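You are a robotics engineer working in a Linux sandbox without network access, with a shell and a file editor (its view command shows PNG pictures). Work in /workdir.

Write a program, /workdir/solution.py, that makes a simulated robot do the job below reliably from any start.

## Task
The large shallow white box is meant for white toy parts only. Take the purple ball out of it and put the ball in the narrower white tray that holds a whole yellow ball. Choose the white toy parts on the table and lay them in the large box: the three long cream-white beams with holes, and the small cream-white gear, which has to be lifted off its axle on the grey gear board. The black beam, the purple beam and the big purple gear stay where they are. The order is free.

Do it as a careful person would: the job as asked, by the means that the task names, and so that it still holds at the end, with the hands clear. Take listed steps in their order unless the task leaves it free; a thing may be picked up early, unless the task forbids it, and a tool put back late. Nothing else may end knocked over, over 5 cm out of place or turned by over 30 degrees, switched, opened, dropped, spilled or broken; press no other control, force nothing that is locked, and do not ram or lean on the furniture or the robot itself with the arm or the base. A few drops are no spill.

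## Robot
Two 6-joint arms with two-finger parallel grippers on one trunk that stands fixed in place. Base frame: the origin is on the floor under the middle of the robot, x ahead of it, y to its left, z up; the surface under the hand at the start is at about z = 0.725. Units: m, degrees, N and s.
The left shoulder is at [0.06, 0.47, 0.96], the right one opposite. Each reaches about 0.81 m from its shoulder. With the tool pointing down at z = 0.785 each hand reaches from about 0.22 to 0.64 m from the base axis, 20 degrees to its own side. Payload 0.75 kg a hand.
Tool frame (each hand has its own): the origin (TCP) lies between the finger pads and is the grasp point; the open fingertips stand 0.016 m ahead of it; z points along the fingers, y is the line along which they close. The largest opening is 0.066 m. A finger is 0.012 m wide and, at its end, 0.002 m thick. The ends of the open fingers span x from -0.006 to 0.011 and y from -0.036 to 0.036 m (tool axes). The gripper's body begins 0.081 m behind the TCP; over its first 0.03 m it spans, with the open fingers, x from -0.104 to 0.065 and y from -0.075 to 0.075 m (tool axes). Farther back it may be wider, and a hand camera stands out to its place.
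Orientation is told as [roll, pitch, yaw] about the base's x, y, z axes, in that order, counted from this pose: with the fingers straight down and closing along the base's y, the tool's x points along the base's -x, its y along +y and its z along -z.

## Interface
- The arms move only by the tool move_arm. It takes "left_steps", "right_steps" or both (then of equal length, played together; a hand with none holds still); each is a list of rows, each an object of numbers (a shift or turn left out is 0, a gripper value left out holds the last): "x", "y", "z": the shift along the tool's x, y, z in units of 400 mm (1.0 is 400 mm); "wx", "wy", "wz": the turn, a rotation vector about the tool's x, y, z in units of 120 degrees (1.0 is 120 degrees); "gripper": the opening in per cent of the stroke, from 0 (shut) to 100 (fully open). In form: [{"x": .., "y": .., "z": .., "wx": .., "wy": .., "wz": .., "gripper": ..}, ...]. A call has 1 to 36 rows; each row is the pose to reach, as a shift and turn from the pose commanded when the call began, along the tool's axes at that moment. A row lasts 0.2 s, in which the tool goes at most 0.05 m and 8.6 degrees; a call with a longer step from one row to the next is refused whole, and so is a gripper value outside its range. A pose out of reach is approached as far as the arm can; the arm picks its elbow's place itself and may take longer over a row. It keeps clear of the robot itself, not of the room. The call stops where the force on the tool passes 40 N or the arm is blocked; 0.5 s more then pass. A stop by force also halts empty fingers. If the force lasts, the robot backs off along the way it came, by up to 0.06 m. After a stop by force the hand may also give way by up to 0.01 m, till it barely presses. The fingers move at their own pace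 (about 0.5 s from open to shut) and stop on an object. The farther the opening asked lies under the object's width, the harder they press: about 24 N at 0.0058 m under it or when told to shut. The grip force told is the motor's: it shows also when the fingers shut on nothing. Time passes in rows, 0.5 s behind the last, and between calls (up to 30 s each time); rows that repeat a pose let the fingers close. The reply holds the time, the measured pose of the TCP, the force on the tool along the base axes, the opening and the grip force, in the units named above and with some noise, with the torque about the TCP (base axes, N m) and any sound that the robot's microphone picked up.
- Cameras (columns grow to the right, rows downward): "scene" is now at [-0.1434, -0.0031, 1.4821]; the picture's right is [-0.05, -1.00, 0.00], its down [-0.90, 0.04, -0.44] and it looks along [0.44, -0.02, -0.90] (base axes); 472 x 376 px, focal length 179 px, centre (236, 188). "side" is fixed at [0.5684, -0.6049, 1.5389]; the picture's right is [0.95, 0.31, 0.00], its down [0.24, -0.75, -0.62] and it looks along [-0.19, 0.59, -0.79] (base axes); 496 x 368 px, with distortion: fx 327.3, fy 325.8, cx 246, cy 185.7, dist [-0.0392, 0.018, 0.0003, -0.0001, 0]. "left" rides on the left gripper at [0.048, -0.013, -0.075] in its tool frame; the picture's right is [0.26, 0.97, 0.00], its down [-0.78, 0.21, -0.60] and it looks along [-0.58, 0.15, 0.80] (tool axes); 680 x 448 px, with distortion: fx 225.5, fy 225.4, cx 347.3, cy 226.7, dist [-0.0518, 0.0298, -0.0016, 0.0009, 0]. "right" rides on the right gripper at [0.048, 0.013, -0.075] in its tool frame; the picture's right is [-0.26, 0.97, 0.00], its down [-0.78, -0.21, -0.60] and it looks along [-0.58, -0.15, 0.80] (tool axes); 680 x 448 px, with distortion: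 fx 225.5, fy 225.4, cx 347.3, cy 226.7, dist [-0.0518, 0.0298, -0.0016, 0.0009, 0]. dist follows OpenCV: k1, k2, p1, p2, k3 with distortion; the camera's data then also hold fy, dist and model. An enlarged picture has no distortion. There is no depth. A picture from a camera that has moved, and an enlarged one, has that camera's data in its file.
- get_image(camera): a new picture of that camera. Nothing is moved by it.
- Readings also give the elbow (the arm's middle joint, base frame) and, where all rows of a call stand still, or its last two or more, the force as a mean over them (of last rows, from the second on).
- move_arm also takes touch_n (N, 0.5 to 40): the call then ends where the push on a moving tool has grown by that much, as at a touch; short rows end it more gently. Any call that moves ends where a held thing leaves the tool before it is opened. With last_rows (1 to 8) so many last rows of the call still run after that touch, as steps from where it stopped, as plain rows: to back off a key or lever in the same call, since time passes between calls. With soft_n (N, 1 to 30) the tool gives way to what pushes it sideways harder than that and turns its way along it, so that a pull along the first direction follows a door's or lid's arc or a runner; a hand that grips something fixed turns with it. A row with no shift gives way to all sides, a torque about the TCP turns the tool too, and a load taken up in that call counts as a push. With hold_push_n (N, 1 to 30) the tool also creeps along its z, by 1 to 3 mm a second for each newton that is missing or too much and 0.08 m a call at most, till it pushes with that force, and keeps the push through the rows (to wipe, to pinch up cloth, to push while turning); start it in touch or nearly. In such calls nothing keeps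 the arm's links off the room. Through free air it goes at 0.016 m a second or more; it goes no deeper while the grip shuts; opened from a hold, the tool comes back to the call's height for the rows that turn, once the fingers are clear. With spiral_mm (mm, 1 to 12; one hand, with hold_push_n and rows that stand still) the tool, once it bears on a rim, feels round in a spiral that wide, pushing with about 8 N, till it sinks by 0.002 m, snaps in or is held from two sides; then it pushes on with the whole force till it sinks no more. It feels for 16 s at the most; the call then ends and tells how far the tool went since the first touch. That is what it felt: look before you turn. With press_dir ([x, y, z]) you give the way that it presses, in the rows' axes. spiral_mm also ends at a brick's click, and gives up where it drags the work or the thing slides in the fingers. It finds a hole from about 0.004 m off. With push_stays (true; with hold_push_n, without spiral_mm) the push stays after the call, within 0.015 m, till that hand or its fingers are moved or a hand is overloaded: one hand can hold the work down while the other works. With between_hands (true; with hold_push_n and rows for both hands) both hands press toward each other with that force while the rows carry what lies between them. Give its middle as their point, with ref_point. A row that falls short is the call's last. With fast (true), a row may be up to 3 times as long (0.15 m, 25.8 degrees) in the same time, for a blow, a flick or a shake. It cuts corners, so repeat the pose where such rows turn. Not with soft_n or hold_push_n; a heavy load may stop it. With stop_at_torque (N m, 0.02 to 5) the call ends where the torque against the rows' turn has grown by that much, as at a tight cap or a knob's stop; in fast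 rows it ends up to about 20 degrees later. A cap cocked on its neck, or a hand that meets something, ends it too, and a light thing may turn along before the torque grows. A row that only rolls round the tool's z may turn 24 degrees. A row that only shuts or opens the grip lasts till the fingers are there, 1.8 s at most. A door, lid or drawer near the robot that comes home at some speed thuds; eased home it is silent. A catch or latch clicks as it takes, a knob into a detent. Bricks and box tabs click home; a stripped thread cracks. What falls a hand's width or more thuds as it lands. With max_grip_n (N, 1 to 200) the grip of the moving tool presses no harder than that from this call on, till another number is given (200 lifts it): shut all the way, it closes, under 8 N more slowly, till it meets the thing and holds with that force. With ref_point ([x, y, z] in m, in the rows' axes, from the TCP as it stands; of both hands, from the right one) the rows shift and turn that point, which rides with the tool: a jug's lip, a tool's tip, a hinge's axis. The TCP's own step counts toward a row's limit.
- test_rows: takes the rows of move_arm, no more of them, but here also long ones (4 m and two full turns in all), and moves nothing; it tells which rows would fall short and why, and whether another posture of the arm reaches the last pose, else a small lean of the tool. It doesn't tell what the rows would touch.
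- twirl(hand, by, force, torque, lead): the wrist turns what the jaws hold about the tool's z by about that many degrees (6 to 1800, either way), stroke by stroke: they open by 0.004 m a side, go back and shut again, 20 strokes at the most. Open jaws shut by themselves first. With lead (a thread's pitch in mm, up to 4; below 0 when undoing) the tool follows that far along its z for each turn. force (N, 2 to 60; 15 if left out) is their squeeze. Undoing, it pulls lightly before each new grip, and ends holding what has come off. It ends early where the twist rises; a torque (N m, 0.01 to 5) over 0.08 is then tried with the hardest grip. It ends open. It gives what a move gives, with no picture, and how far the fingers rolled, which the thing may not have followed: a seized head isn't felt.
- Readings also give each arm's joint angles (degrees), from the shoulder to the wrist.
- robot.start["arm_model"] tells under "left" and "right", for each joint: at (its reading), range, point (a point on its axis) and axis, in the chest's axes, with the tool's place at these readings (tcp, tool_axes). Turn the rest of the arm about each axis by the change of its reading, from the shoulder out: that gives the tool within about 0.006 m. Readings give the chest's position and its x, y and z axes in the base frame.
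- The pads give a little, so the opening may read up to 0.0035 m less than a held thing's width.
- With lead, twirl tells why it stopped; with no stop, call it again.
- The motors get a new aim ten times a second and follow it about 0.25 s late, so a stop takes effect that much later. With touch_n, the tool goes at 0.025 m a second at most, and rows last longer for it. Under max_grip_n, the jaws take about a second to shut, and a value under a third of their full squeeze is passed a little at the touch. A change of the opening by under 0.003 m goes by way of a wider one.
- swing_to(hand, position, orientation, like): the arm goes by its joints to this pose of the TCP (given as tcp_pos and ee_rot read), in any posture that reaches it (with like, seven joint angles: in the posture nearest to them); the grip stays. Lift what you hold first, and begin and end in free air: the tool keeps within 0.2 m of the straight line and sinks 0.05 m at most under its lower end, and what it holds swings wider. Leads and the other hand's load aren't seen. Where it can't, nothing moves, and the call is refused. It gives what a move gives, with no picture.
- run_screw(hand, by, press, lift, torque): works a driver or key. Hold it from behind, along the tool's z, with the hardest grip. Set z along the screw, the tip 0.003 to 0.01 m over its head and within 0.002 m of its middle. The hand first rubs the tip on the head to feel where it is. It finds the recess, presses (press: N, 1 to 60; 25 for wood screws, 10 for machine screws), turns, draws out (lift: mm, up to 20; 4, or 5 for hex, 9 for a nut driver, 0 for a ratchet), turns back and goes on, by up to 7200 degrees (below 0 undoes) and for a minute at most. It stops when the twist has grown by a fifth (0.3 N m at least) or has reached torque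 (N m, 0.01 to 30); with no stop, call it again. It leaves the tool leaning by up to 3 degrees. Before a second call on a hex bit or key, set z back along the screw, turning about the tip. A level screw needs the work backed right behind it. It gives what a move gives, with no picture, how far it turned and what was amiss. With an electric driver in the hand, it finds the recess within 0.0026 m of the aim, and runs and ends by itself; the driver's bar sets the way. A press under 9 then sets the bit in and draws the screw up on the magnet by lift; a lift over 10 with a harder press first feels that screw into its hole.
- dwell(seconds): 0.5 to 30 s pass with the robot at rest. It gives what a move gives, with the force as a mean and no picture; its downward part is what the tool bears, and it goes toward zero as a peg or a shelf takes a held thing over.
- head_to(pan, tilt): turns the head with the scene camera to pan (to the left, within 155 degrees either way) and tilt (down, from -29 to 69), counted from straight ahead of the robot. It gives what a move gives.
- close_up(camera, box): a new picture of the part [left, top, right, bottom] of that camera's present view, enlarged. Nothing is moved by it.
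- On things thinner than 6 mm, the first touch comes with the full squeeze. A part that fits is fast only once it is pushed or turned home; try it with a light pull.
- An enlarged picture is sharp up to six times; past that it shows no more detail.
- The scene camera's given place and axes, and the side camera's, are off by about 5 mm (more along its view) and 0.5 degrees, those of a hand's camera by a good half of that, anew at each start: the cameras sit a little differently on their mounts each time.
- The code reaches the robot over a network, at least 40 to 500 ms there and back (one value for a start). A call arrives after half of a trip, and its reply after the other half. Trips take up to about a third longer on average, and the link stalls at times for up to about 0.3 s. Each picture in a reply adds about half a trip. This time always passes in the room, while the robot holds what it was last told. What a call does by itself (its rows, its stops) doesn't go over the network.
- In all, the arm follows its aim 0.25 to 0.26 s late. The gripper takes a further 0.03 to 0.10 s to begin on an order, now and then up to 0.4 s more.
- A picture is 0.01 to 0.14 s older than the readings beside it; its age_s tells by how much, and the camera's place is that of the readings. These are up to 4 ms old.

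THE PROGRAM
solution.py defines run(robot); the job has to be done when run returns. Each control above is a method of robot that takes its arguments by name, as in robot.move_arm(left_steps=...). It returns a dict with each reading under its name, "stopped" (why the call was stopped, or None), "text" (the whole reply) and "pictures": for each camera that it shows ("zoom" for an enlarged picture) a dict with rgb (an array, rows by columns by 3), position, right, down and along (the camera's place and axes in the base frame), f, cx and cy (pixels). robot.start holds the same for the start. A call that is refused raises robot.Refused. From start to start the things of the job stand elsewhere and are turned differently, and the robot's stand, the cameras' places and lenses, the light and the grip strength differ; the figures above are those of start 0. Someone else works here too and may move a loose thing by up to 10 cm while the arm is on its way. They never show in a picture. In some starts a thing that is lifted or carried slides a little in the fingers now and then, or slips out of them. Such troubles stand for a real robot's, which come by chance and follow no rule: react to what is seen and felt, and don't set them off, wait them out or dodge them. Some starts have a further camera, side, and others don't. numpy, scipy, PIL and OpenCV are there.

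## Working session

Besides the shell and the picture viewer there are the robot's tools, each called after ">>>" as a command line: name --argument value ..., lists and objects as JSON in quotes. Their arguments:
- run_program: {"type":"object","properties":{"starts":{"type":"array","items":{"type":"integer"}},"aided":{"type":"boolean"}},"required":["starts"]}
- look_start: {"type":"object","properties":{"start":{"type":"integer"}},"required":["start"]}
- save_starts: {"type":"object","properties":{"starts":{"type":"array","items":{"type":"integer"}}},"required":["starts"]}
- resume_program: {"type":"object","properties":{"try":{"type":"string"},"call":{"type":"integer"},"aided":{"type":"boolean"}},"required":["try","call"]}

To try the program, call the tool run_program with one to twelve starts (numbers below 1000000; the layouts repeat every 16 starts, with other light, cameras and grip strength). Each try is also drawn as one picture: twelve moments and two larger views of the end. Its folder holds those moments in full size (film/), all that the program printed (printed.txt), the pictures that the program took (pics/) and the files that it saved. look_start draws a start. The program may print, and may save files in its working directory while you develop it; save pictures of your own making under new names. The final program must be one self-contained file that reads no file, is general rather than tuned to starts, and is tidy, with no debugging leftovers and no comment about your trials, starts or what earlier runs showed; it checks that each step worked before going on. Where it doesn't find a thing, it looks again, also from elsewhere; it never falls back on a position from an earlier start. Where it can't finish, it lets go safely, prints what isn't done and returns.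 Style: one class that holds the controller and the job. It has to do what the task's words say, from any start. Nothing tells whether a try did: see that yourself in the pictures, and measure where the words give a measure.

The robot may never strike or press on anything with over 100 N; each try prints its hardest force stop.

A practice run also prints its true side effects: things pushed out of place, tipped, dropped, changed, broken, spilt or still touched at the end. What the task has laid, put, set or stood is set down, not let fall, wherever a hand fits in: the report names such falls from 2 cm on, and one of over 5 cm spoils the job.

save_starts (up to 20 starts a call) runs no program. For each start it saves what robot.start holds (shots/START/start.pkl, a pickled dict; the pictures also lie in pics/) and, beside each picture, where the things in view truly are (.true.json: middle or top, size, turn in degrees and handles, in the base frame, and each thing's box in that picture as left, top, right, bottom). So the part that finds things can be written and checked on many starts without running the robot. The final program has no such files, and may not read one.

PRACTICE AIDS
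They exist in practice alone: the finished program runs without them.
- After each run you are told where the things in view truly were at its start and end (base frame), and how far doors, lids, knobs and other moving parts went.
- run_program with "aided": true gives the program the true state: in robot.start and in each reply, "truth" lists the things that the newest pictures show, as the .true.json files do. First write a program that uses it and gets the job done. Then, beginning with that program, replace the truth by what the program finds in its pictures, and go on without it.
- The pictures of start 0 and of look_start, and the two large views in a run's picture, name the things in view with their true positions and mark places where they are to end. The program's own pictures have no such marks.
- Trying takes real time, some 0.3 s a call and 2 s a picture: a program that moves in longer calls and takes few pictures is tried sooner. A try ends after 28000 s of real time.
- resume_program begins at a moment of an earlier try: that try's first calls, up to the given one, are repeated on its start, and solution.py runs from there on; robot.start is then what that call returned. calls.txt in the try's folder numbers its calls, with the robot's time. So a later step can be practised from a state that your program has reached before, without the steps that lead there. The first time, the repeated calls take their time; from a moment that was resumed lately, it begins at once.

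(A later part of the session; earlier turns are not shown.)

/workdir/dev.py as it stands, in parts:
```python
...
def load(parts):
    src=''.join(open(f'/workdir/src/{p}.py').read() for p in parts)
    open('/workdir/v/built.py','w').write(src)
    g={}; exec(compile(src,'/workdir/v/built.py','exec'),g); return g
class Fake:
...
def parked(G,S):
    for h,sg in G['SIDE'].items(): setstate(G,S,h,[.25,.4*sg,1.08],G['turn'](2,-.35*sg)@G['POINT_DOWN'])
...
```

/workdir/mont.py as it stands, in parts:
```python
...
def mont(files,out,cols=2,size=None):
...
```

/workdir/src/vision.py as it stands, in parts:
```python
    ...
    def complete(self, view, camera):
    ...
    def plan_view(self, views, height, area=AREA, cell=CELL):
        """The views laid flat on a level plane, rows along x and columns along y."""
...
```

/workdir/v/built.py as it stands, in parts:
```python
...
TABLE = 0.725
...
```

View /workdir/v/a.png

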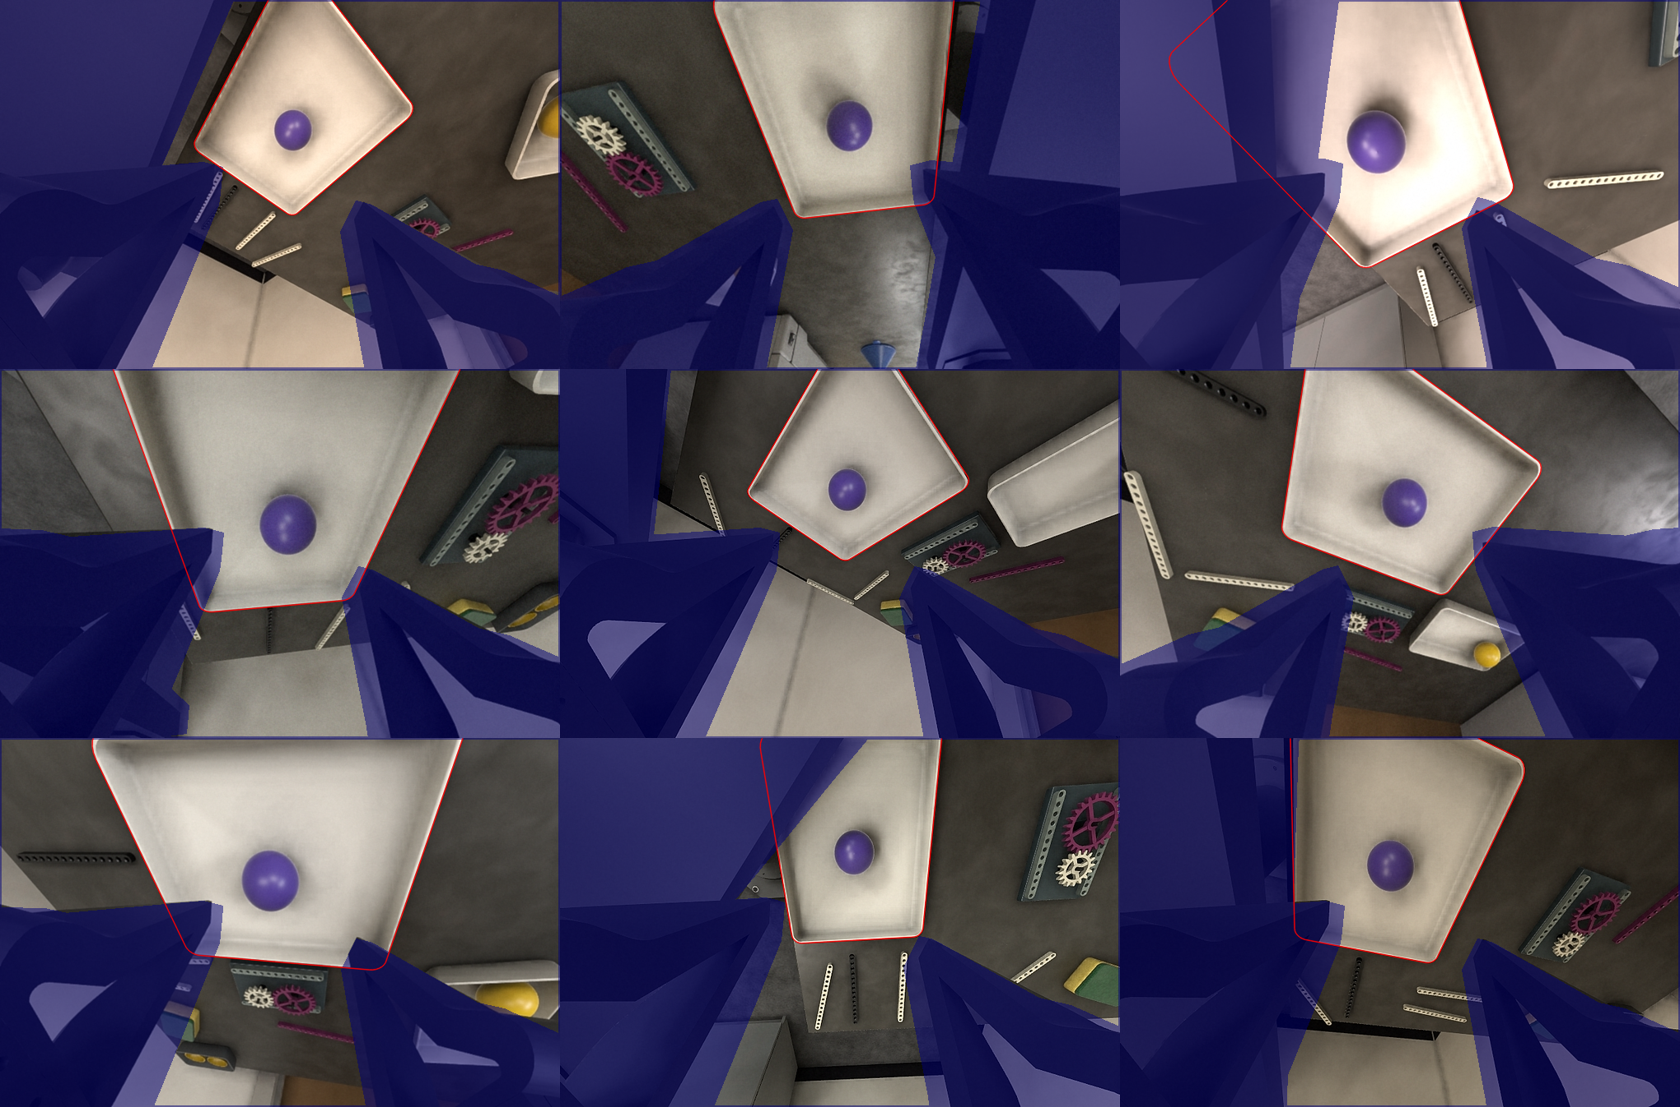

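```bash
cd /workdir && ls -la . src runs && cat src/head.py
```

```text
.:
total 80
drwxr-xr-x  8 agent agent  4096 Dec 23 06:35 .
drwxr-xr-x 22 root  root   4096 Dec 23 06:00 ..
-rw-r--r--  1 agent agent  2036 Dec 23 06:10 ana.py
-rw-r--r--  1 agent agent  2412 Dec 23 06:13 ana2.py
-rw-r--r--  1 agent agent  1048 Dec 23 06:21 ana3.py
-rw-r--r--  1 agent agent  1697 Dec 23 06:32 ana4.py
-rw-r--r--  1 agent agent  1446 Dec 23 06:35 dev.py
-rw-r--r--  1 agent agent  3001 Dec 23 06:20 exp_motion.py
-rw-r--r--  1 agent agent   710 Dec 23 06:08 mont.py
drwxr-xr-x  2 agent agent  4096 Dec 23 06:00 pics
drwxr-xr-x 18 agent agent  4096 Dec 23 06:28 runs
drwxr-xr-x 18 agent agent  4096 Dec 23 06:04 shots
-rw-r--r--  1 agent agent 11188 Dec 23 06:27 solution.py
drwxr-xr-x  2 agent agent  4096 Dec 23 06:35 src
drwxr-xr-x  3 agent agent  4096 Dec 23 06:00 start0
-rw-r--r--  1 agent agent  1320 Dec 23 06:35 t1.py
-rw-r--r--  1 agent agent   703 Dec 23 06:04 tool_truth.py
drwxr-xr-x  2 agent agent  4096 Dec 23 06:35 v

runs:
total 72
drwxr-xr-x 18 agent agent 4096 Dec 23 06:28 .
drwxr-xr-x  8 agent agent 4096 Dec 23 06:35 ..
drwxr-xr-x  4 agent agent 4096 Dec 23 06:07 002_start0
drwxr-xr-x  4 agent agent 4096 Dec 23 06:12 003_start0
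drwxr-xr-x  4 agent agent 4096 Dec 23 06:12 003_start11
drwxr-xr-x  4 agent agent 4096 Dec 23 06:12 003_start12
drwxr-xr-x  4 agent agent 4096 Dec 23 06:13 003_start4
drwxr-xr-x  4 agent agent 4096 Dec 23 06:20 004_start0
drwxr-xr-x  4 agent agent 4096 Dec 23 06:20 004_start11
drwxr-xr-x  4 agent agent 4096 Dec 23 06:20 004_start12
drwxr-xr-x  4 agent agent 4096 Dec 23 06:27 005_start16
drwxr-xr-x  4 agent agent 4096 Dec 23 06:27 005_start20
drwxr-xr-x  4 agent agent 4096 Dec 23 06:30 006_start17
drwxr-xr-x  4 agent agent 4096 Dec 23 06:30 006_start19
drwxr-xr-x  4 agent agent 4096 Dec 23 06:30 006_start21
drwxr-xr-x  4 agent agent 4096 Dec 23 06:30 006_start24
drwxr-xr-x  4 agent agent 4096 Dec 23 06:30 006_start27
drwxr-xr-x  4 agent agent 4096 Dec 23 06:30 006_start29

src:
total 44
drwxr-xr-x 2 agent agent  4096 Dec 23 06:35 .
drwxr-xr-x 8 agent agent  4096 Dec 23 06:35 ..
-rw-r--r-- 1 agent agent  2467 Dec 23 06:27 exp_collect.py
-rw-r--r-- 1 agent agent  4262 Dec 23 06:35 head.py
-rw-r--r-- 1 agent agent  6560 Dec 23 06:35 motion.py
-rw-r--r-- 1 agent agent 12780 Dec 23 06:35 vision.py
"""Sort the toy kit: the purple ball into the ball tray, the white beams and the white gear into the large box.

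The head camera maps the table; each grasp is aimed with the hand's own camera; every step is checked by the grip
or by a new picture, and the map is made anew before each part.
"""

import itertools

import cv2
import numpy as np
from scipy.optimize import least_squares
from scipy.spatial.transform import Rotation

TABLE = 0.725
PLATFORM_FRONT, PLATFORM_TOP, PLATFORM_BOTTOM = 0.182, 0.833, 0.773
UP = np.array([0.0, 0.0, 1.0])
POINT_DOWN = np.diag([-1.0, 1.0, -1.0])
SIDE = {"left": 1.0, "right": -1.0}
OPENING = 0.066
CELL = 0.002
AREA = (0.08, 0.90, -0.62, 0.72)

# Length, width, corner radius and height of each kind of thing.
SHAPES = {
    "box": (0.240, 0.200, 0.014, 0.030),
    "tray": (0.200, 0.130, 0.014, 0.035),
    "beam": (0.148, 0.009, 0.0045, 0.008),
    "gear": (0.044, 0.044, 0.022, 0.006),
    "big gear": (0.064, 0.064, 0.032, 0.006),
    "board": (0.140, 0.090, 0.003, 0.022),
    "ball": (0.052, 0.052, 0.026, 0.052),
    "yellow ball": (0.052, 0.052, 0.026, 0.052),
}
FLOOR = 0.003
WALL_SLOPE = 0.007
GEAR_SEAT, AXLE_TOP, GEAR_SPACING = TABLE + 0.030, TABLE + 0.044, 0.050

# Cross-sections of a finger: place along the tool's z, half width, thickness.
FINGER = ((0.016, 0.006, 0.002), (-0.030, 0.013, 0.022), (-0.050, 0.016, 0.036), (-0.081, 0.018, 0.040))


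def turn(axis, angle):
    """Rotation matrices about the base axis 0, 1 or 2, for one angle or an array of angles (radians)."""
    angle = np.asarray(angle, float)
    i, j = (axis + 1) % 3, (axis + 2) % 3
    m = np.zeros(angle.shape + (3, 3))
    m[..., axis, axis] = 1.0
    m[..., i, i] = m[..., j, j] = np.cos(angle)
    m[..., j, i] = np.sin(angle)
    m[..., i, j] = -np.sin(angle)
    return m


def wrap(angle, period=2 * np.pi):
    return (angle + period / 2) % period - period / 2


def outline(kind, grow=0.0, count=48):
    """Evenly spaced points on a thing's outline seen from above, and the outward directions there."""
    length, width, radius, _ = SHAPES[kind]
    angles = np.radians(np.arange(0.05, 360, 0.1))
    normals = np.c_[np.cos(angles), np.sin(angles)]
    points = np.sign(normals) * [length / 2 - radius, width / 2 - radius] + radius * normals
    points, normals = np.vstack([points, points[:1]]), np.vstack([normals, normals[:1]])
    run = np.r_[0, np.cumsum(np.linalg.norm(np.diff(points, axis=0), axis=1))]
    at = (np.arange(count) + 0.5) * run[-1] / count
    points, normals = (np.c_[np.interp(at, run, a[:, 0]), np.interp(at, run, a[:, 1])] for a in (points, normals))
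    return points + grow * normals, normals


def make_thing(kind, x, y, z, yaw=0.0):
    """A thing of the map; its place is the middle of its underside."""
    return {"kind": kind, "place": np.array([x, y, z], float), "yaw": float(yaw)}


def to_local(thing, points):
    return (np.asarray(points)[..., :2] - thing["place"][:2]) @ turn(2, thing["yaw"])[:2, :2]


def to_map(thing, points):
    size = np.shape(points)[-1]
    return points @ turn(2, thing["yaw"])[:size, :size].T + thing["place"][:size]


def outside(thing, points):
    """Distance of points from a thing's outline seen from above; negative inside."""
    length, width, radius, _ = SHAPES[thing["kind"]]
    d = np.abs(to_local(thing, points)) - [length / 2 - radius, width / 2 - radius]
    return np.linalg.norm(np.maximum(d, 0), axis=-1) + np.minimum(d.max(axis=-1), 0) - radius


class Sorter:
    """The controller of both arms, the perception and the job."""

    def __init__(self, robot):
        self.robot = robot
        self.state = robot.start
        self.shoulder, self.links, self.command = {}, {}, {}
        self.twist = {hand: np.eye(3) for hand in SIDE}
        self.shift = {hand: np.zeros(3) for hand in SIDE}
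        self.mount = {hand: np.zeros(3) for hand in SIDE}
        for hand in SIDE:
            model = robot.start["arm_model"][hand]
            chain = np.array([model["point"][1], model["point"][3], model["point"][5], model["tcp"]])
            self.shoulder[hand] = chain[0] + robot.start["chest position"]
            self.links[hand] = np.linalg.norm(np.diff(chain, axis=0), axis=1)
            self.command[hand] = self.joints(hand)
```

```bash
cd /workdir && cat src/motion.py
```

```text
    # ---------------------------------------------------------------- kinematics

    def inverse(self, hand, place, axes):
        """Joint angles (azimuth, shoulder, elbow, three of the wrist) for tool poses; the elbow is 0 out of reach."""
        upper, fore, tool = self.links[hand]
        d = place - tool * axes[..., 2] - self.shoulder[hand]
        span = np.linalg.norm(d, axis=-1)
        azimuth = np.arctan2(d[..., 1], d[..., 0])
        slope = np.arccos(d[..., 2] / span)
        lift = slope - np.arccos(np.clip((upper**2 + span**2 - fore**2) / (2 * upper * span), -1, 1))
        drop = slope + np.arccos(np.clip((fore**2 + span**2 - upper**2) / (2 * fore * span), -1, 1))
        w = np.swapaxes(turn(2, azimuth) @ turn(1, drop), -1, -2) @ axes
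        wrist = [np.arctan2(w[..., 1, 2], w[..., 0, 2]), np.arccos(np.clip(w[..., 2, 2], -1, 1)),
                 np.arctan2(w[..., 2, 1], -w[..., 2, 0])]
        return np.stack([azimuth, lift, drop - lift] + wrist, axis=-1)

    def forward(self, hand, q):
        """Tool place and axes, and the elbow's place, for joint angles."""
        upper, fore, tool = self.links[hand]
        first = turn(2, q[..., 0]) @ turn(1, q[..., 1])
        second = first @ turn(1, q[..., 2])
        axes = second @ turn(2, q[..., 3]) @ turn(1, q[..., 4]) @ turn(2, q[..., 5])
        elbow = self.shoulder[hand] + upper * first[..., 2]
        return elbow + fore * second[..., 2] + tool * axes[..., 2], axes, elbow

    @staticmethod
    def sag_and_play(q):
        """How far each soft joint hangs beyond its command, and the half width of its friction band."""
        load = np.sin(q[1])
        return (np.radians([0, 0.6 + 1.2 * load, 0.35, 0, 0, 0]),
                np.radians([0.17, 0.8 + 0.62 * abs(load), 0.42, 0.15, 0.18, 0.12]))

    def read_pose(self, hand):
        axes = Rotation.from_euler("xyz", self.state[hand + "_ee_rot"], degrees=True).as_matrix() @ POINT_DOWN
        return np.array(self.state[hand + "_tcp_pos"], float), axes

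    def joints(self, hand):
        return self.inverse(hand, *self.read_pose(hand))

    def pose(self, hand):
        """The tool's pose in the frame of the head camera's map."""
        place, axes = self.read_pose(hand)
        return place + self.shift[hand], self.twist[hand] @ axes

    def solve(self, hand, place, axes):
        return self.inverse(hand, place - self.shift[hand], self.twist[hand].T @ axes)

    # ---------------------------------------------------------------- motion

    def send(self, hand, commands, opening=None, **options):
        """Play joint commands as rows of move_arm; returns why the call was stopped, or None."""
        origin, frame, _ = self.forward(hand, self.command[hand])
        places, axes, _ = self.forward(hand, np.array(commands))
        shifts = (places - origin) @ frame / 0.4
        turns = Rotation.from_matrix(frame.T @ axes).as_rotvec(degrees=True) / 120
        rows = [dict(zip(("x", "y", "z", "wx", "wy", "wz"), row)) for row in np.hstack([shifts, turns]).tolist()]
        if opening is not None:
            rows[0]["gripper"] = float(np.clip(100 * opening / OPENING, 0, 100))
        self.state = self.robot.move_arm(**{hand + "_steps": rows}, **options)
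        self.command[hand] = np.array(commands[-1])
        return self.state["stopped"]

    def follow(self, hand, path, **options):
        """Lead the joints through these angles, commanding ahead by their sag and friction."""
        q = self.joints(hand)
        sag, play = self.sag_and_play(q)
        lead = np.clip((self.command[hand] - q + sag) / play, -1, 1)
        commands = []
        for goal in path:
            step = goal - q
            lead = np.where(np.abs(step) > np.radians(0.03), np.sign(step), lead)
            if not commands:
                commands.append(q - sag + 0.9 * play * lead)
            sag, play = self.sag_and_play(goal)
            commands.append(goal - sag + play * lead)
            q = np.where(np.abs(step) > np.radians(0.03), goal, q)
        commands = self.thin_steps(hand, commands)
        before = self.joints(hand)
        stopped = None
        while commands and not stopped:
            stopped = self.send(hand, commands[:36], **options)
            commands = commands[36:]
        q = self.joints(hand)
        sag, play = self.sag_and_play(q)
        dragged = (np.abs(q - before) > np.radians(0.25)) | bool(stopped)
        self.command[hand] = q - sag + np.where(dragged, play * lead, np.clip(self.command[hand] - q + sag, -play, play))
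        return stopped

    def thin_steps(self, hand, commands):
        """Split steps that are longer than a row may be."""
        rows, last = [], self.command[hand]
        for goal in commands:
            places, axes, _ = self.forward(hand, np.array([last, goal]))
            angle = Rotation.from_matrix(axes[0].T @ axes[1]).magnitude()
            parts = int(max(np.linalg.norm(places[1] - places[0]) / 0.042, angle / np.radians(7.5))) + 1
            rows += [last + (goal - last) * (k + 1) / parts for k in range(parts)]
            last = goal
        return rows

    def line(self, hand, place, axes, speed):
        """Joint angles, one set a row, along the straight line to a pose; the wrist turns joint by joint."""
        first, last = self.joints(hand), self.solve(hand, place, axes)
        start, _ = self.read_pose(hand)
        end = place - self.shift[hand]
        count = int(max(np.linalg.norm(end - start) / (0.2 * speed), np.abs(last - first).max() / np.radians(5))) + 2
        t = np.arange(1, count + 1) / count
        t = (0.5 * t + 0.25 * (1 - np.cos(np.pi * t)))[:, None]
        _, between, _ = self.forward(hand, first + t * (last - first))
        return self.inverse(hand, start + t * (end - start), between)

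    def go(self, hand, place, axes, speed=0.15, within=0.006, **options):
        """Move in a straight line, then correct until the readings are within so many metres of the goal."""
        for _ in range(4):
            stopped = self.follow(hand, self.line(hand, place, axes, speed), **options)
            if stopped or np.linalg.norm(self.pose(hand)[0] - place) < within:
                break
        return stopped

    def grip(self, hand, opening, **options):
        self.send(hand, [self.command[hand]] * 3, opening=opening, **options)
        return self.state[hand + "_width"]

    def park(self, hand):
        self.go(hand, np.array([0.25, 0.40 * SIDE[hand], 1.08]), turn(2, -0.35 * SIDE[hand]) @ POINT_DOWN,
                speed=0.2, within=0.03)
```

```bash
cd /workdir && cat src/vision.py
```

```text
    # ---------------------------------------------------------------- pictures

    def shoot(self, camera, box):
        """An enlarged picture as a view; a hand's camera is placed by what is known of that arm's errors."""
        picture = self.robot.close_up(camera=camera, box=[int(v) for v in box])["pictures"]["zoom"]
        view = {"rgb": picture["rgb"], "f": picture["f"], "centre": np.array([picture["cx"], picture["cy"]]),
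                "place": np.array(picture["position"], float),
                "axes": np.array([picture["right"], picture["down"], picture["along"]], float).T}
        return self.complete(view, camera)

    def complete(self, view, camera):
        view["pivot"] = view["place"]
        if camera in SIDE:
            read_place, read_axes = self.read_pose(camera)
            view["pivot"], axes = self.pose(camera)
            view["place"] = view["pivot"] + axes @ (read_axes.T @ (view["place"] - read_place) + self.mount[camera])
            view["axes"] = self.twist[camera] @ view["axes"]
        view["clear"] = self.unhidden(view, camera)
        return view

    @staticmethod
    def project(view, points):
        seen = (points - view["place"]) @ view["axes"]
        return view["centre"] + view["f"] * seen[..., :2] / np.maximum(seen[..., 2:], 1e-3)

    @staticmethod
    def hand_parts(opening):
        """Corner points, in tool axes, of the two fingers, the gripper's body, its camera and the camera bracket."""
        fingers = [[(x * half, side * (opening / 2 + y * thick), z) for z, half, thick in FINGER
                    for x in (-1, 1) for y in (0, 1)] for side in (-1, 1)]
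        blocks = [((-0.025, 0.025), (-0.075, 0.075), (-0.081, -0.125)),
                  ((0.040, 0.065), (-0.025, 0.025), (-0.068, -0.100)),
                  ((-0.112, -0.060), (-0.028, 0.028), (-0.090, -0.150))]
        return [np.array(part) for part in fingers + [list(itertools.product(*block)) for block in blocks]]

    def unhidden(self, view, camera):
        """The pixels of a view that the robot's own parts leave free."""
        cube = np.array(list(itertools.product((-1.0, 1.0), repeat=3)))
        solids = []
        for hand in SIDE:
            place, axes = self.pose(hand)
            parts = self.hand_parts(self.state[hand + "_width"])
            if hand == camera:
                solids += [place + (part[:12, None] + 0.003 * cube).reshape(-1, 3) @ axes.T for part in parts[:2]]
                solids += [place + part[4:] * [1.6, 1, 1] @ axes.T for part in parts[:2]]
                continue
            solids += [place + (part[:, None] + 0.008 * cube).reshape(-1, 3) @ axes.T for part in parts]
            chain = [place - 0.13 * axes[:, 2], place - self.links[hand][2] * axes[:, 2],
                     np.array(self.state[hand + "_elbow"]), self.shoulder[hand], self.shoulder[hand] - 0.1 * UP]
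            solids += [np.vstack([a + 0.04 * cube, b + 0.04 * cube]) for a, b in zip(chain, chain[1:])]
        edges = np.arange(-0.6, 0.61, 0.1)
        for (near, far), sides in itertools.product(((PLATFORM_FRONT + 0.006, 0.1), (0.1, -0.05)), zip(edges, edges[1:])):
            solids.append(np.array(list(itertools.product((near, far), sides, (PLATFORM_BOTTOM, PLATFORM_TOP)))))
        clear = np.ones(view["rgb"].shape[:2], np.uint8)
        for solid in solids:
            solid = solid[(solid - view["place"]) @ view["axes"][:, 2] > 0.015]
            if len(solid) > 2:
                cv2.fillConvexPoly(clear, cv2.convexHull(self.project(view, solid).round().astype(np.int32)), 0)
        clear[:2] = clear[-2:] = clear[:, :2] = clear[:, -2:] = 0
        return clear

    def plan_view(self, views, height, area=AREA, cell=CELL):
        """The views laid flat on a level plane, rows along x and columns along y."""
        x, y = np.meshgrid(np.arange(area[0], area[1], cell), np.arange(area[2], area[3], cell), indexing="ij")
        grid = np.dstack([x, y, np.full(x.shape, height)])
        rgb, seen = np.zeros(grid.shape, np.float32), np.zeros(x.shape, bool)
        for view in views:
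            pixels = self.project(view, grid).astype(np.float32)
            scale = view["f"] * cell / np.linalg.norm(grid.mean(axis=(0, 1)) - view["place"])
            picture = cv2.GaussianBlur(view["rgb"].astype(np.float32), (0, 0), max(0.3, 0.35 * scale))
            fresh = (cv2.remap(view["clear"], pixels, None, cv2.INTER_NEAREST) > 0) & ~seen
            rgb[fresh] = cv2.remap(picture, pixels, None, cv2.INTER_LINEAR)[fresh]
            seen |= fresh
        return {"rgb": rgb, "seen": seen, "grid": grid[..., :2], "cell": cell, "height": height}

    @staticmethod
    def feature(rgb, kind):
        """An image that is high on things of this kind and low around them."""
        red, green, blue = np.moveaxis(rgb.astype(np.float32) + 12, -1, 0)
        if kind == "ball":
            return np.minimum(np.log(blue / green), 2.5 * np.minimum(np.log(blue / red), np.log(red / green) + 0.2))
        if kind == "yellow ball":
            return np.log(np.minimum(red, 1.3 * green) / blue)
        if kind == "big gear":
            return np.minimum(np.log(red / green), np.log(red / blue) + 0.5)
        return np.log(np.minimum(np.minimum(red, green), blue))

    # ---------------------------------------------------------------- finding things

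    def search(self, plan, kind, where, yaws=None, least=0.7, most=1):
        """The best matches of a thing's outline in a plan view, with their middles among the cells 'where'."""
        inset, outset, blur, count = {"box": (0.009, 0.013, 0.004, 44), "tray": (0.009, 0.013, 0.004, 36),
                                      "beam": (0.0045, 0.0065, 0.0022, 48), "gear": (0.0065, 0.005, 0.002, 24),
                                      "big gear": (0.0065, 0.005, 0.002, 24)}.get(kind, (0.007, 0.008, 0.003, 24))
        if yaws is None:
            yaws = np.radians(np.arange(0, 180, 2.5)) if kind in ("box", "tray", "beam") else [0.0]
        weight = cv2.GaussianBlur(plan["seen"].astype(np.float32), (0, 0), blur / plan["cell"])
        image = cv2.GaussianBlur(plan["rgb"], (0, 0), blur / plan["cell"]) / np.maximum(weight, 0.01)[..., None]
        pad = int(0.18 / plan["cell"])
        image = np.pad(np.where(plan["seen"], self.feature(image, kind), np.nan), pad, constant_values=np.nan)
        middles = np.argwhere(where)
        if not len(middles):
            return []
        flat = (middles + pad) @ [image.shape[1], 1]
        probes = np.array([outline(kind, -inset, count)[0], outline(kind, outset, count)[0]])
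        scores = []
        for yaw in yaws:
            steps = (probes @ turn(2, yaw)[:2, :2].T / plan["cell"]).round().astype(int) @ [image.shape[1], 1]
            contrast = np.tanh((image.take(flat[:, None] + steps[0]) - image.take(flat[:, None] + steps[1])) / 0.3)
            scores.append(np.nan_to_num(contrast, nan=0.5).mean(axis=1))
        best, angle = np.max(scores, axis=0), np.asarray(yaws)[np.argmax(scores, axis=0)]
        points = plan["grid"][where]
        underside = plan["height"] - SHAPES[kind][3] * (0.5 if "ball" in kind or kind == "beam" else 1.0)
        found = []
        while len(found) < most and best.max() > least:
            k = best.argmax()
            found.append(dict(make_thing(kind, *points[k], underside, angle[k]), score=float(best[k])))
            best[outside(found[-1], points) < 0.005] = 0
        return found

    @staticmethod
    def solid_points(kind):
        """Points whose outline in a picture is the thing's outline."""
        _, _, radius, height = SHAPES[kind]
        if "ball" in kind:
            z = np.linspace(-1, 1, 900)
            around, ring = 2.39996 * np.arange(900), np.sqrt(1 - z**2)
            return radius * np.c_[ring * np.cos(around), ring * np.sin(around), z + 1]
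        top = outline(kind, count=240)[0]
        if kind in ("box", "tray"):
            return np.c_[top, np.full(len(top), height)]
        return np.vstack([np.c_[top, np.full(len(top), z)] for z in (0.0, height)])

    def edge_points(self, view, image, points, reach, breadth):
        """Points on the outline of a projected solid, their normals, and the nearby edges where the image falls."""
        pixels = self.project(view, points)
        hull = cv2.convexHull(pixels.astype(np.float32), returnPoints=False)[:, 0]
        hull = np.r_[hull, hull[0]]
        run = np.r_[0, np.cumsum(np.linalg.norm(np.diff(pixels[hull], axis=0), axis=1))]
        at = np.linspace(0, run[-1], 120, endpoint=False)
        side = np.searchsorted(run, at, side="right") - 1
        share = ((at - run[side]) / (run[side + 1] - run[side]))[:, None]
        solid = points[hull[side]] * (1 - share) + points[hull[side + 1]] * share
        along = pixels[hull[side + 1]] - pixels[hull[side]]
        along /= np.linalg.norm(along, axis=1, keepdims=True)
        normal = np.c_[along[:, 1], -along[:, 0]]
        middle = self.project(view, solid)
        size = view["f"] / np.maximum((solid - view["place"]) @ view["axes"][:, 2], 0.02)
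        out = np.linspace(-1, 1, 61) * np.maximum(reach * size, 4.0)[:, None]
        across = np.linspace(-0.5, 0.5, 11) * np.maximum(breadth * size, 3.0)[:, None]
        spots = (middle[:, None, None] + out[:, :, None, None] * normal[:, None, None]
                 + across[:, None, :, None] * along[:, None, None]).astype(np.float32).reshape(len(at), -1, 2)
        values = cv2.remap(image, spots, None, cv2.INTER_LINEAR).reshape(len(at), 61, 11)
        free = cv2.remap(view["clear"], spots, None, cv2.INTER_NEAREST).reshape(len(at), 61, 11).min(axis=2) > 0
        profile = values.max(axis=2) if breadth else values.mean(axis=2)
        fall = np.where(free[:, :-4] & free[:, 4:], profile[:, :-4] - profile[:, 4:], 0)
        fall = cv2.GaussianBlur(fall, (7, 1), 1.2)
        peak = (fall * (1 - 0.4 * np.linspace(-1, 1, 57) ** 2)).argmax(axis=1)
        rows = np.arange(len(at))
        visible = free[:, 26:35].all(axis=1)
        step = profile[rows, np.maximum(peak - 5, 0)] - profile[rows, np.minimum(peak + 9, 60)]
        good = visible & (step > 0.12) & (peak > 0) & (peak < 56)
        edge = middle + out[rows, peak + 2][:, None] * normal
        return solid[good], normal[good], edge[good], visible.sum()

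    def fit(self, views, thing, reach, height_doubt=0.0005, twist_doubt=0.0, yaw_doubt=0.5):
        """Refine a thing's pose by its edges; with a twist doubt, also how a hand's views are turned about the tool.

        Returns the thing, with the share of its visible outline that was matched, and that turn.
        """
        kind = thing["kind"]
        images = [self.feature(cv2.GaussianBlur(view["rgb"].astype(np.float32), (0, 0), 0.7), kind) for view in views]
        model = self.solid_points(kind)
        round_thing = SHAPES[kind][0] == SHAPES[kind][1]
        doubt = np.array([0.05, 0.05, height_doubt, 1e-5 if round_thing else yaw_doubt] + [max(twist_doubt, 1e-6)] * 3)

        def posed(x):
            change = x * doubt
            spin = Rotation.from_rotvec(change[4:]).as_matrix()
            turned = [dict(v, place=v["pivot"] + spin @ (v["place"] - v["pivot"]), axes=spin @ v["axes"]) for v in views]
            return dict(thing, place=thing["place"] + change[:3], yaw=thing["yaw"] + change[3]), turned, spin

        def misfit(x, matches):
            moved, turned, _ = posed(x)
            return np.concatenate([((self.project(view, to_map(moved, local)) - edge) * normal).sum(axis=1)
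                                   for view, (local, normal, edge) in zip(turned, matches)])

        x = np.zeros(7)
        for span in np.geomspace(reach, 0.0025, 5):
            moved, turned, _ = posed(x)
            matches, visible = [], 0
            for view, image in zip(turned, images):
                solid, normal, edge, count = self.edge_points(view, image, to_map(moved, model), span,
                                                              0.009 if "gear" in kind else 0.0)
                matches.append(((solid - moved["place"]) @ turn(2, moved["yaw"]), normal, edge))
                visible += count
            if sum(len(match[0]) for match in matches) < 15:
                return dict(thing, matched=0.0, visible=visible / 120), np.eye(3)
            slack = max(0.8, 0.15 * span * views[0]["f"] / np.linalg.norm(moved["place"] - views[0]["place"]))
            for _ in range(3):
                weight = 0.4 / np.sqrt(1 + (misfit(x, matches) / (2 * slack)) ** 2) / slack
                x = least_squares(lambda v, w=weight, m=matches: np.r_[w * misfit(v, m), v], x, method="lm").x
        moved, _, spin = posed(x)
        return dict(moved, matched=float((np.abs(misfit(x, matches)) < 2.0).sum() / visible), visible=visible / 120), spin
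```

```bash
cd /workdir && cat src/exp_collect.py dev.py t1.py mont.py
```

```text
def run(robot):
    import pickle
    np.set_printoptions(suppress=True,precision=1,linewidth=200)
    s=Sorter(robot); log=[]
    s.park('left'); s.park('right')
    s.state=robot.head_to(pan=0,tilt=55)
    r=robot.get_image(camera='scene'); base=r['pictures']['scene']; T=r['truth']+robot.start['truth']
    f=base['f']
    log.append(('base',base))
    for c in (-.52,0,.52):
        log.append(('tile',s.shoot('scene',[236+f*(c-.44),188-f*.37,236+f*(c+.44),188+f*.33])))
    def get(n): 
        o={}
        for t in T:
            if t['name']==n: o[tuple(t['centre'])]=t
        return list(o.values())
    box=get('empty parts tray')[0]
    rng=np.random.default_rng(int(f*10))
    def view(h,target,dist,ahead,tilts,yaw=0,tag=''):
        d=target-s.shoulder[h]; az=np.arctan2(d[1],d[0])
        for tilt in tilts:
            R=turn(2,az)@turn(1,-np.radians(tilt))@turn(2,yaw)@POINT_DOWN
            a=np.radians(ahead)
            cam=target-dist*(R@[-np.sin(a),0,np.cos(a)])
            p=cam-R@[.048,0,-.075]
            q=np.degrees(s.solve(h,p,R))
            if q[2]>38 and 18<q[4]<115 and p[0]>.24:
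                s.go(h,s.pose(h)[0]*[1,1,0]+[0,0,max(.86,s.pose(h)[0][2])],s.pose(h)[1])
                s.go(h,p+[0,0,max(0,.86-p[2])],R,within=.02)
                st=s.go(h,p,R,speed=.06,within=.02)
                v=s.shoot(h,[70,0,610,356] if dist>.2 else [150,0,540,257])
                st and print(tag,h,q,st)
                log.append((tag,h,v,s.read_pose(h),s.joints(h))); return True
    for h in ('left','right'):
        b=np.array(box['centre'])
        view(h,b,.36,10,range(-10,50,5),0,'box')
        view(h,b,.30,12,range(5,50,5),rng.uniform(-.9,.9),'box')
        view(h,b,.24,14,range(0,50,5),rng.uniform(-.9,.9),'box')
        if view(h,b+[0,0,.015],.14,20,range(0,45,5),0,'ball'): pass
        g=np.array(get('small gear')[0]['centre'])
        if np.linalg.norm((g-s.shoulder[h])[:2])<.68:
            view(h,g,.19,15,range(0,45,5),-.4*SIDE[h],'gear'); view(h,g,.125,22,range(0,45,5),-.4*SIDE[h],'gear')
        for t in get('long kit beam'):
            c=np.array(t['centre'])
            if np.linalg.norm((c-s.shoulder[h])[:2])<.62 and c[1]<.3 and c[0]<.68:
                d=c-s.shoulder[h]; y=wrap(np.radians(t['yaw'])-np.arctan2(d[1],d[0]),np.pi)
                view(h,c,.18,22,range(0,30,5),y,'beam')
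        s.go(h,s.pose(h)[0]*[1,1,0]+[0,0,.9],s.pose(h)[1]); s.park(h)
    pickle.dump((T,log),open('log.pkl','wb'))
import numpy as np, pickle, glob, cv2, importlib, sys, time
from mont import mont
np.set_printoptions(suppress=True,linewidth=220,precision=1)
def load(parts):
    src=''.join(open(f'/workdir/src/{p}.py').read() for p in parts)
    open('/workdir/v/built.py','w').write(src)
    g={}; exec(compile(src,'/workdir/v/built.py','exec'),g); return g
class Fake:
    def __init__(s): s.start=pickle.load(open('/workdir/shots/0/start.pkl','rb'))
def setstate(G,S,h,p,R,w=.066):
    from scipy.spatial.transform import Rotation
    st=dict(S.state); st[h+'_tcp_pos']=list(p); st[h+'_ee_rot']=list(Rotation.from_matrix(R@G['POINT_DOWN']).as_euler('xyz',degrees=True)); st[h+'_width']=w
    st[h+'_elbow']=S.forward(h,S.inverse(h,np.array(p),R))[2]; S.state=st
def parked(G,S):
    for h,sg in G['SIDE'].items(): setstate(G,S,h,[.25,.4*sg,1.08],G['turn'](2,-.35*sg)@G['POINT_DOWN'])
def truth(T,name):
    o={}
    for t in T:
        if t['name']==name: o.setdefault(tuple(np.round(t['centre'],2)),t)
    return list(o.values())
def overlay(G,S,view,things,spin=np.eye(3)):
    im=view['rgb'].copy(); im[view['clear']==0]//=2; im[view['clear']==0,2]+=60
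    v=dict(view,place=view['pivot']+spin@(view['place']-view['pivot']),axes=spin@view['axes'])
    for t in things:
        u=S.project(v,G['to_map'](t,S.solid_points(t['kind'])))
        cv2.polylines(im,[cv2.convexHull((u*16).round().astype(np.int32))],True,(255,0,0),1,cv2.LINE_AA,4)
    return im
from dev import *
from scipy.spatial.transform import Rotation
G=load(['head','motion','vision']); S=G['Sorter'](Fake()); mk=G['make_thing']; TABLE=.725
ims=[]
for f in sorted(glob.glob('runs/00[56]*/log.pkl')):
    T,log=pickle.load(open(f,'rb')); print(f)
    for l in log[4:]:
        tag,h,v,(p,R),q=l
        parked(G,S); setstate(G,S,h,p,R); S.twist[h]=np.eye(3)
        name={'box':'empty parts tray','ball':'empty parts tray','gear':'small gear','beam':'long kit beam'}[tag]
        if tag!='box': continue
        t=truth(T,name)[0]
        v=S.complete(dict(v),h)
        th=mk('box',*t['centre'][:2],TABLE,np.radians(t['yaw']))
        t0=time.time()
        pl=S.plan_view([v],TABLE+.03,(th['place'][0]-.25,th['place'][0]+.25,th['place'][1]-.25,th['place'][1]+.25))
        wh=np.linalg.norm(pl['grid']-th['place'][:2],axis=-1)<.06; wh[::2]=0; wh[:,::2]=0
        c=S.search(pl,'box',wh,th['yaw']+np.radians(np.arange(-12,13,2)),least=.3)[0]
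        c['yaw']=th['yaw']
        r,spin=S.fit([v],c,.025,.008,.08,.005)
        print(' ',h,np.degrees(q),round(c['score'],2),'dp',(th['place']-r['place'])*1e3,'dR',Rotation.from_matrix(spin).as_rotvec(degrees=True),round(r['matched'],2),round(r['visible'],2),round(time.time()-t0,1))
        ims.append(overlay(G,S,v,[r],spin))
mont(ims[::4][:9],'v/a.png',3,560)
import sys
from PIL import Image, ImageDraw
def mont(files,out,cols=2,size=None):
    ims=[Image.open(f).convert('RGB') if isinstance(f,str) else Image.fromarray(f) for f in files]
    if size: ims=[i.resize((size,int(i.height*size/i.width))) for i in ims]
    w=max(i.width for i in ims);h=max(i.height for i in ims)
    W=Image.new('RGB',(w*cols,h*((len(ims)+cols-1)//cols)))
    for k,i in enumerate(ims):
        if isinstance(files[k],str): ImageDraw.Draw(i).text((3,3),'/'.join(files[k].split('/')[-3:]).replace('pics/',''),fill=(255,255,0))
        W.paste(i,((k%cols)*w,(k//cols)*h))
    W.save(out)
if __name__=='__main__':
    mont(sys.argv[4:],sys.argv[1],int(sys.argv[2]),int(sys.argv[3]) or None)
```

```bash
cd /workdir && cat > t2.py <<'E'
from dev import *
G=load(['head','motion','vision']); S=G['Sorter'](Fake()); mk=G['make_thing']; TABLE=.725
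ims=[]
for f in sorted(glob.glob('runs/00[56]*/log.pkl')):
    T,log=pickle.load(open(f,'rb')); print(f)
    parked(G,S)
    views=[S.complete(dict(l[1]),'scene') for l in log[1:4]]
    pl=S.plan_view([views[1],views[0],views[2]],TABLE+.004)
    ims.append(pl['rgb'][::-1,::-1].astype(np.uint8))
mont(ims[:4],'v/a.png',2); mont(ims[4:],'v/b.png',2)
print({t['name'] for t in T}); print(T[0])
E
python3 t2.py
```

```text
runs/005_start16/log.pkl
runs/005_start20/log.pkl
runs/006_start17/log.pkl
runs/006_start19/log.pkl
runs/006_start21/log.pkl
runs/006_start24/log.pkl
runs/006_start27/log.pkl
runs/006_start29/log.pkl
{'funnel', 'empty parts tray', 'gear board', 'small gear', 'big gear', 'stop key', 'white ball tray', 'white empty parts tray', 'ball tray', 'plastic ball', 'sponge', 'long kit beam', 'printer front flap', 'print key'}
{'name': 'plastic ball', 'centre': [0.38, -0.042, 0.755], 'size': [0.052, 0.052, 0.052], 'yaw': -90.0, 'tilt': 0, 'foot_top_z': [0.729, 0.781]}
```

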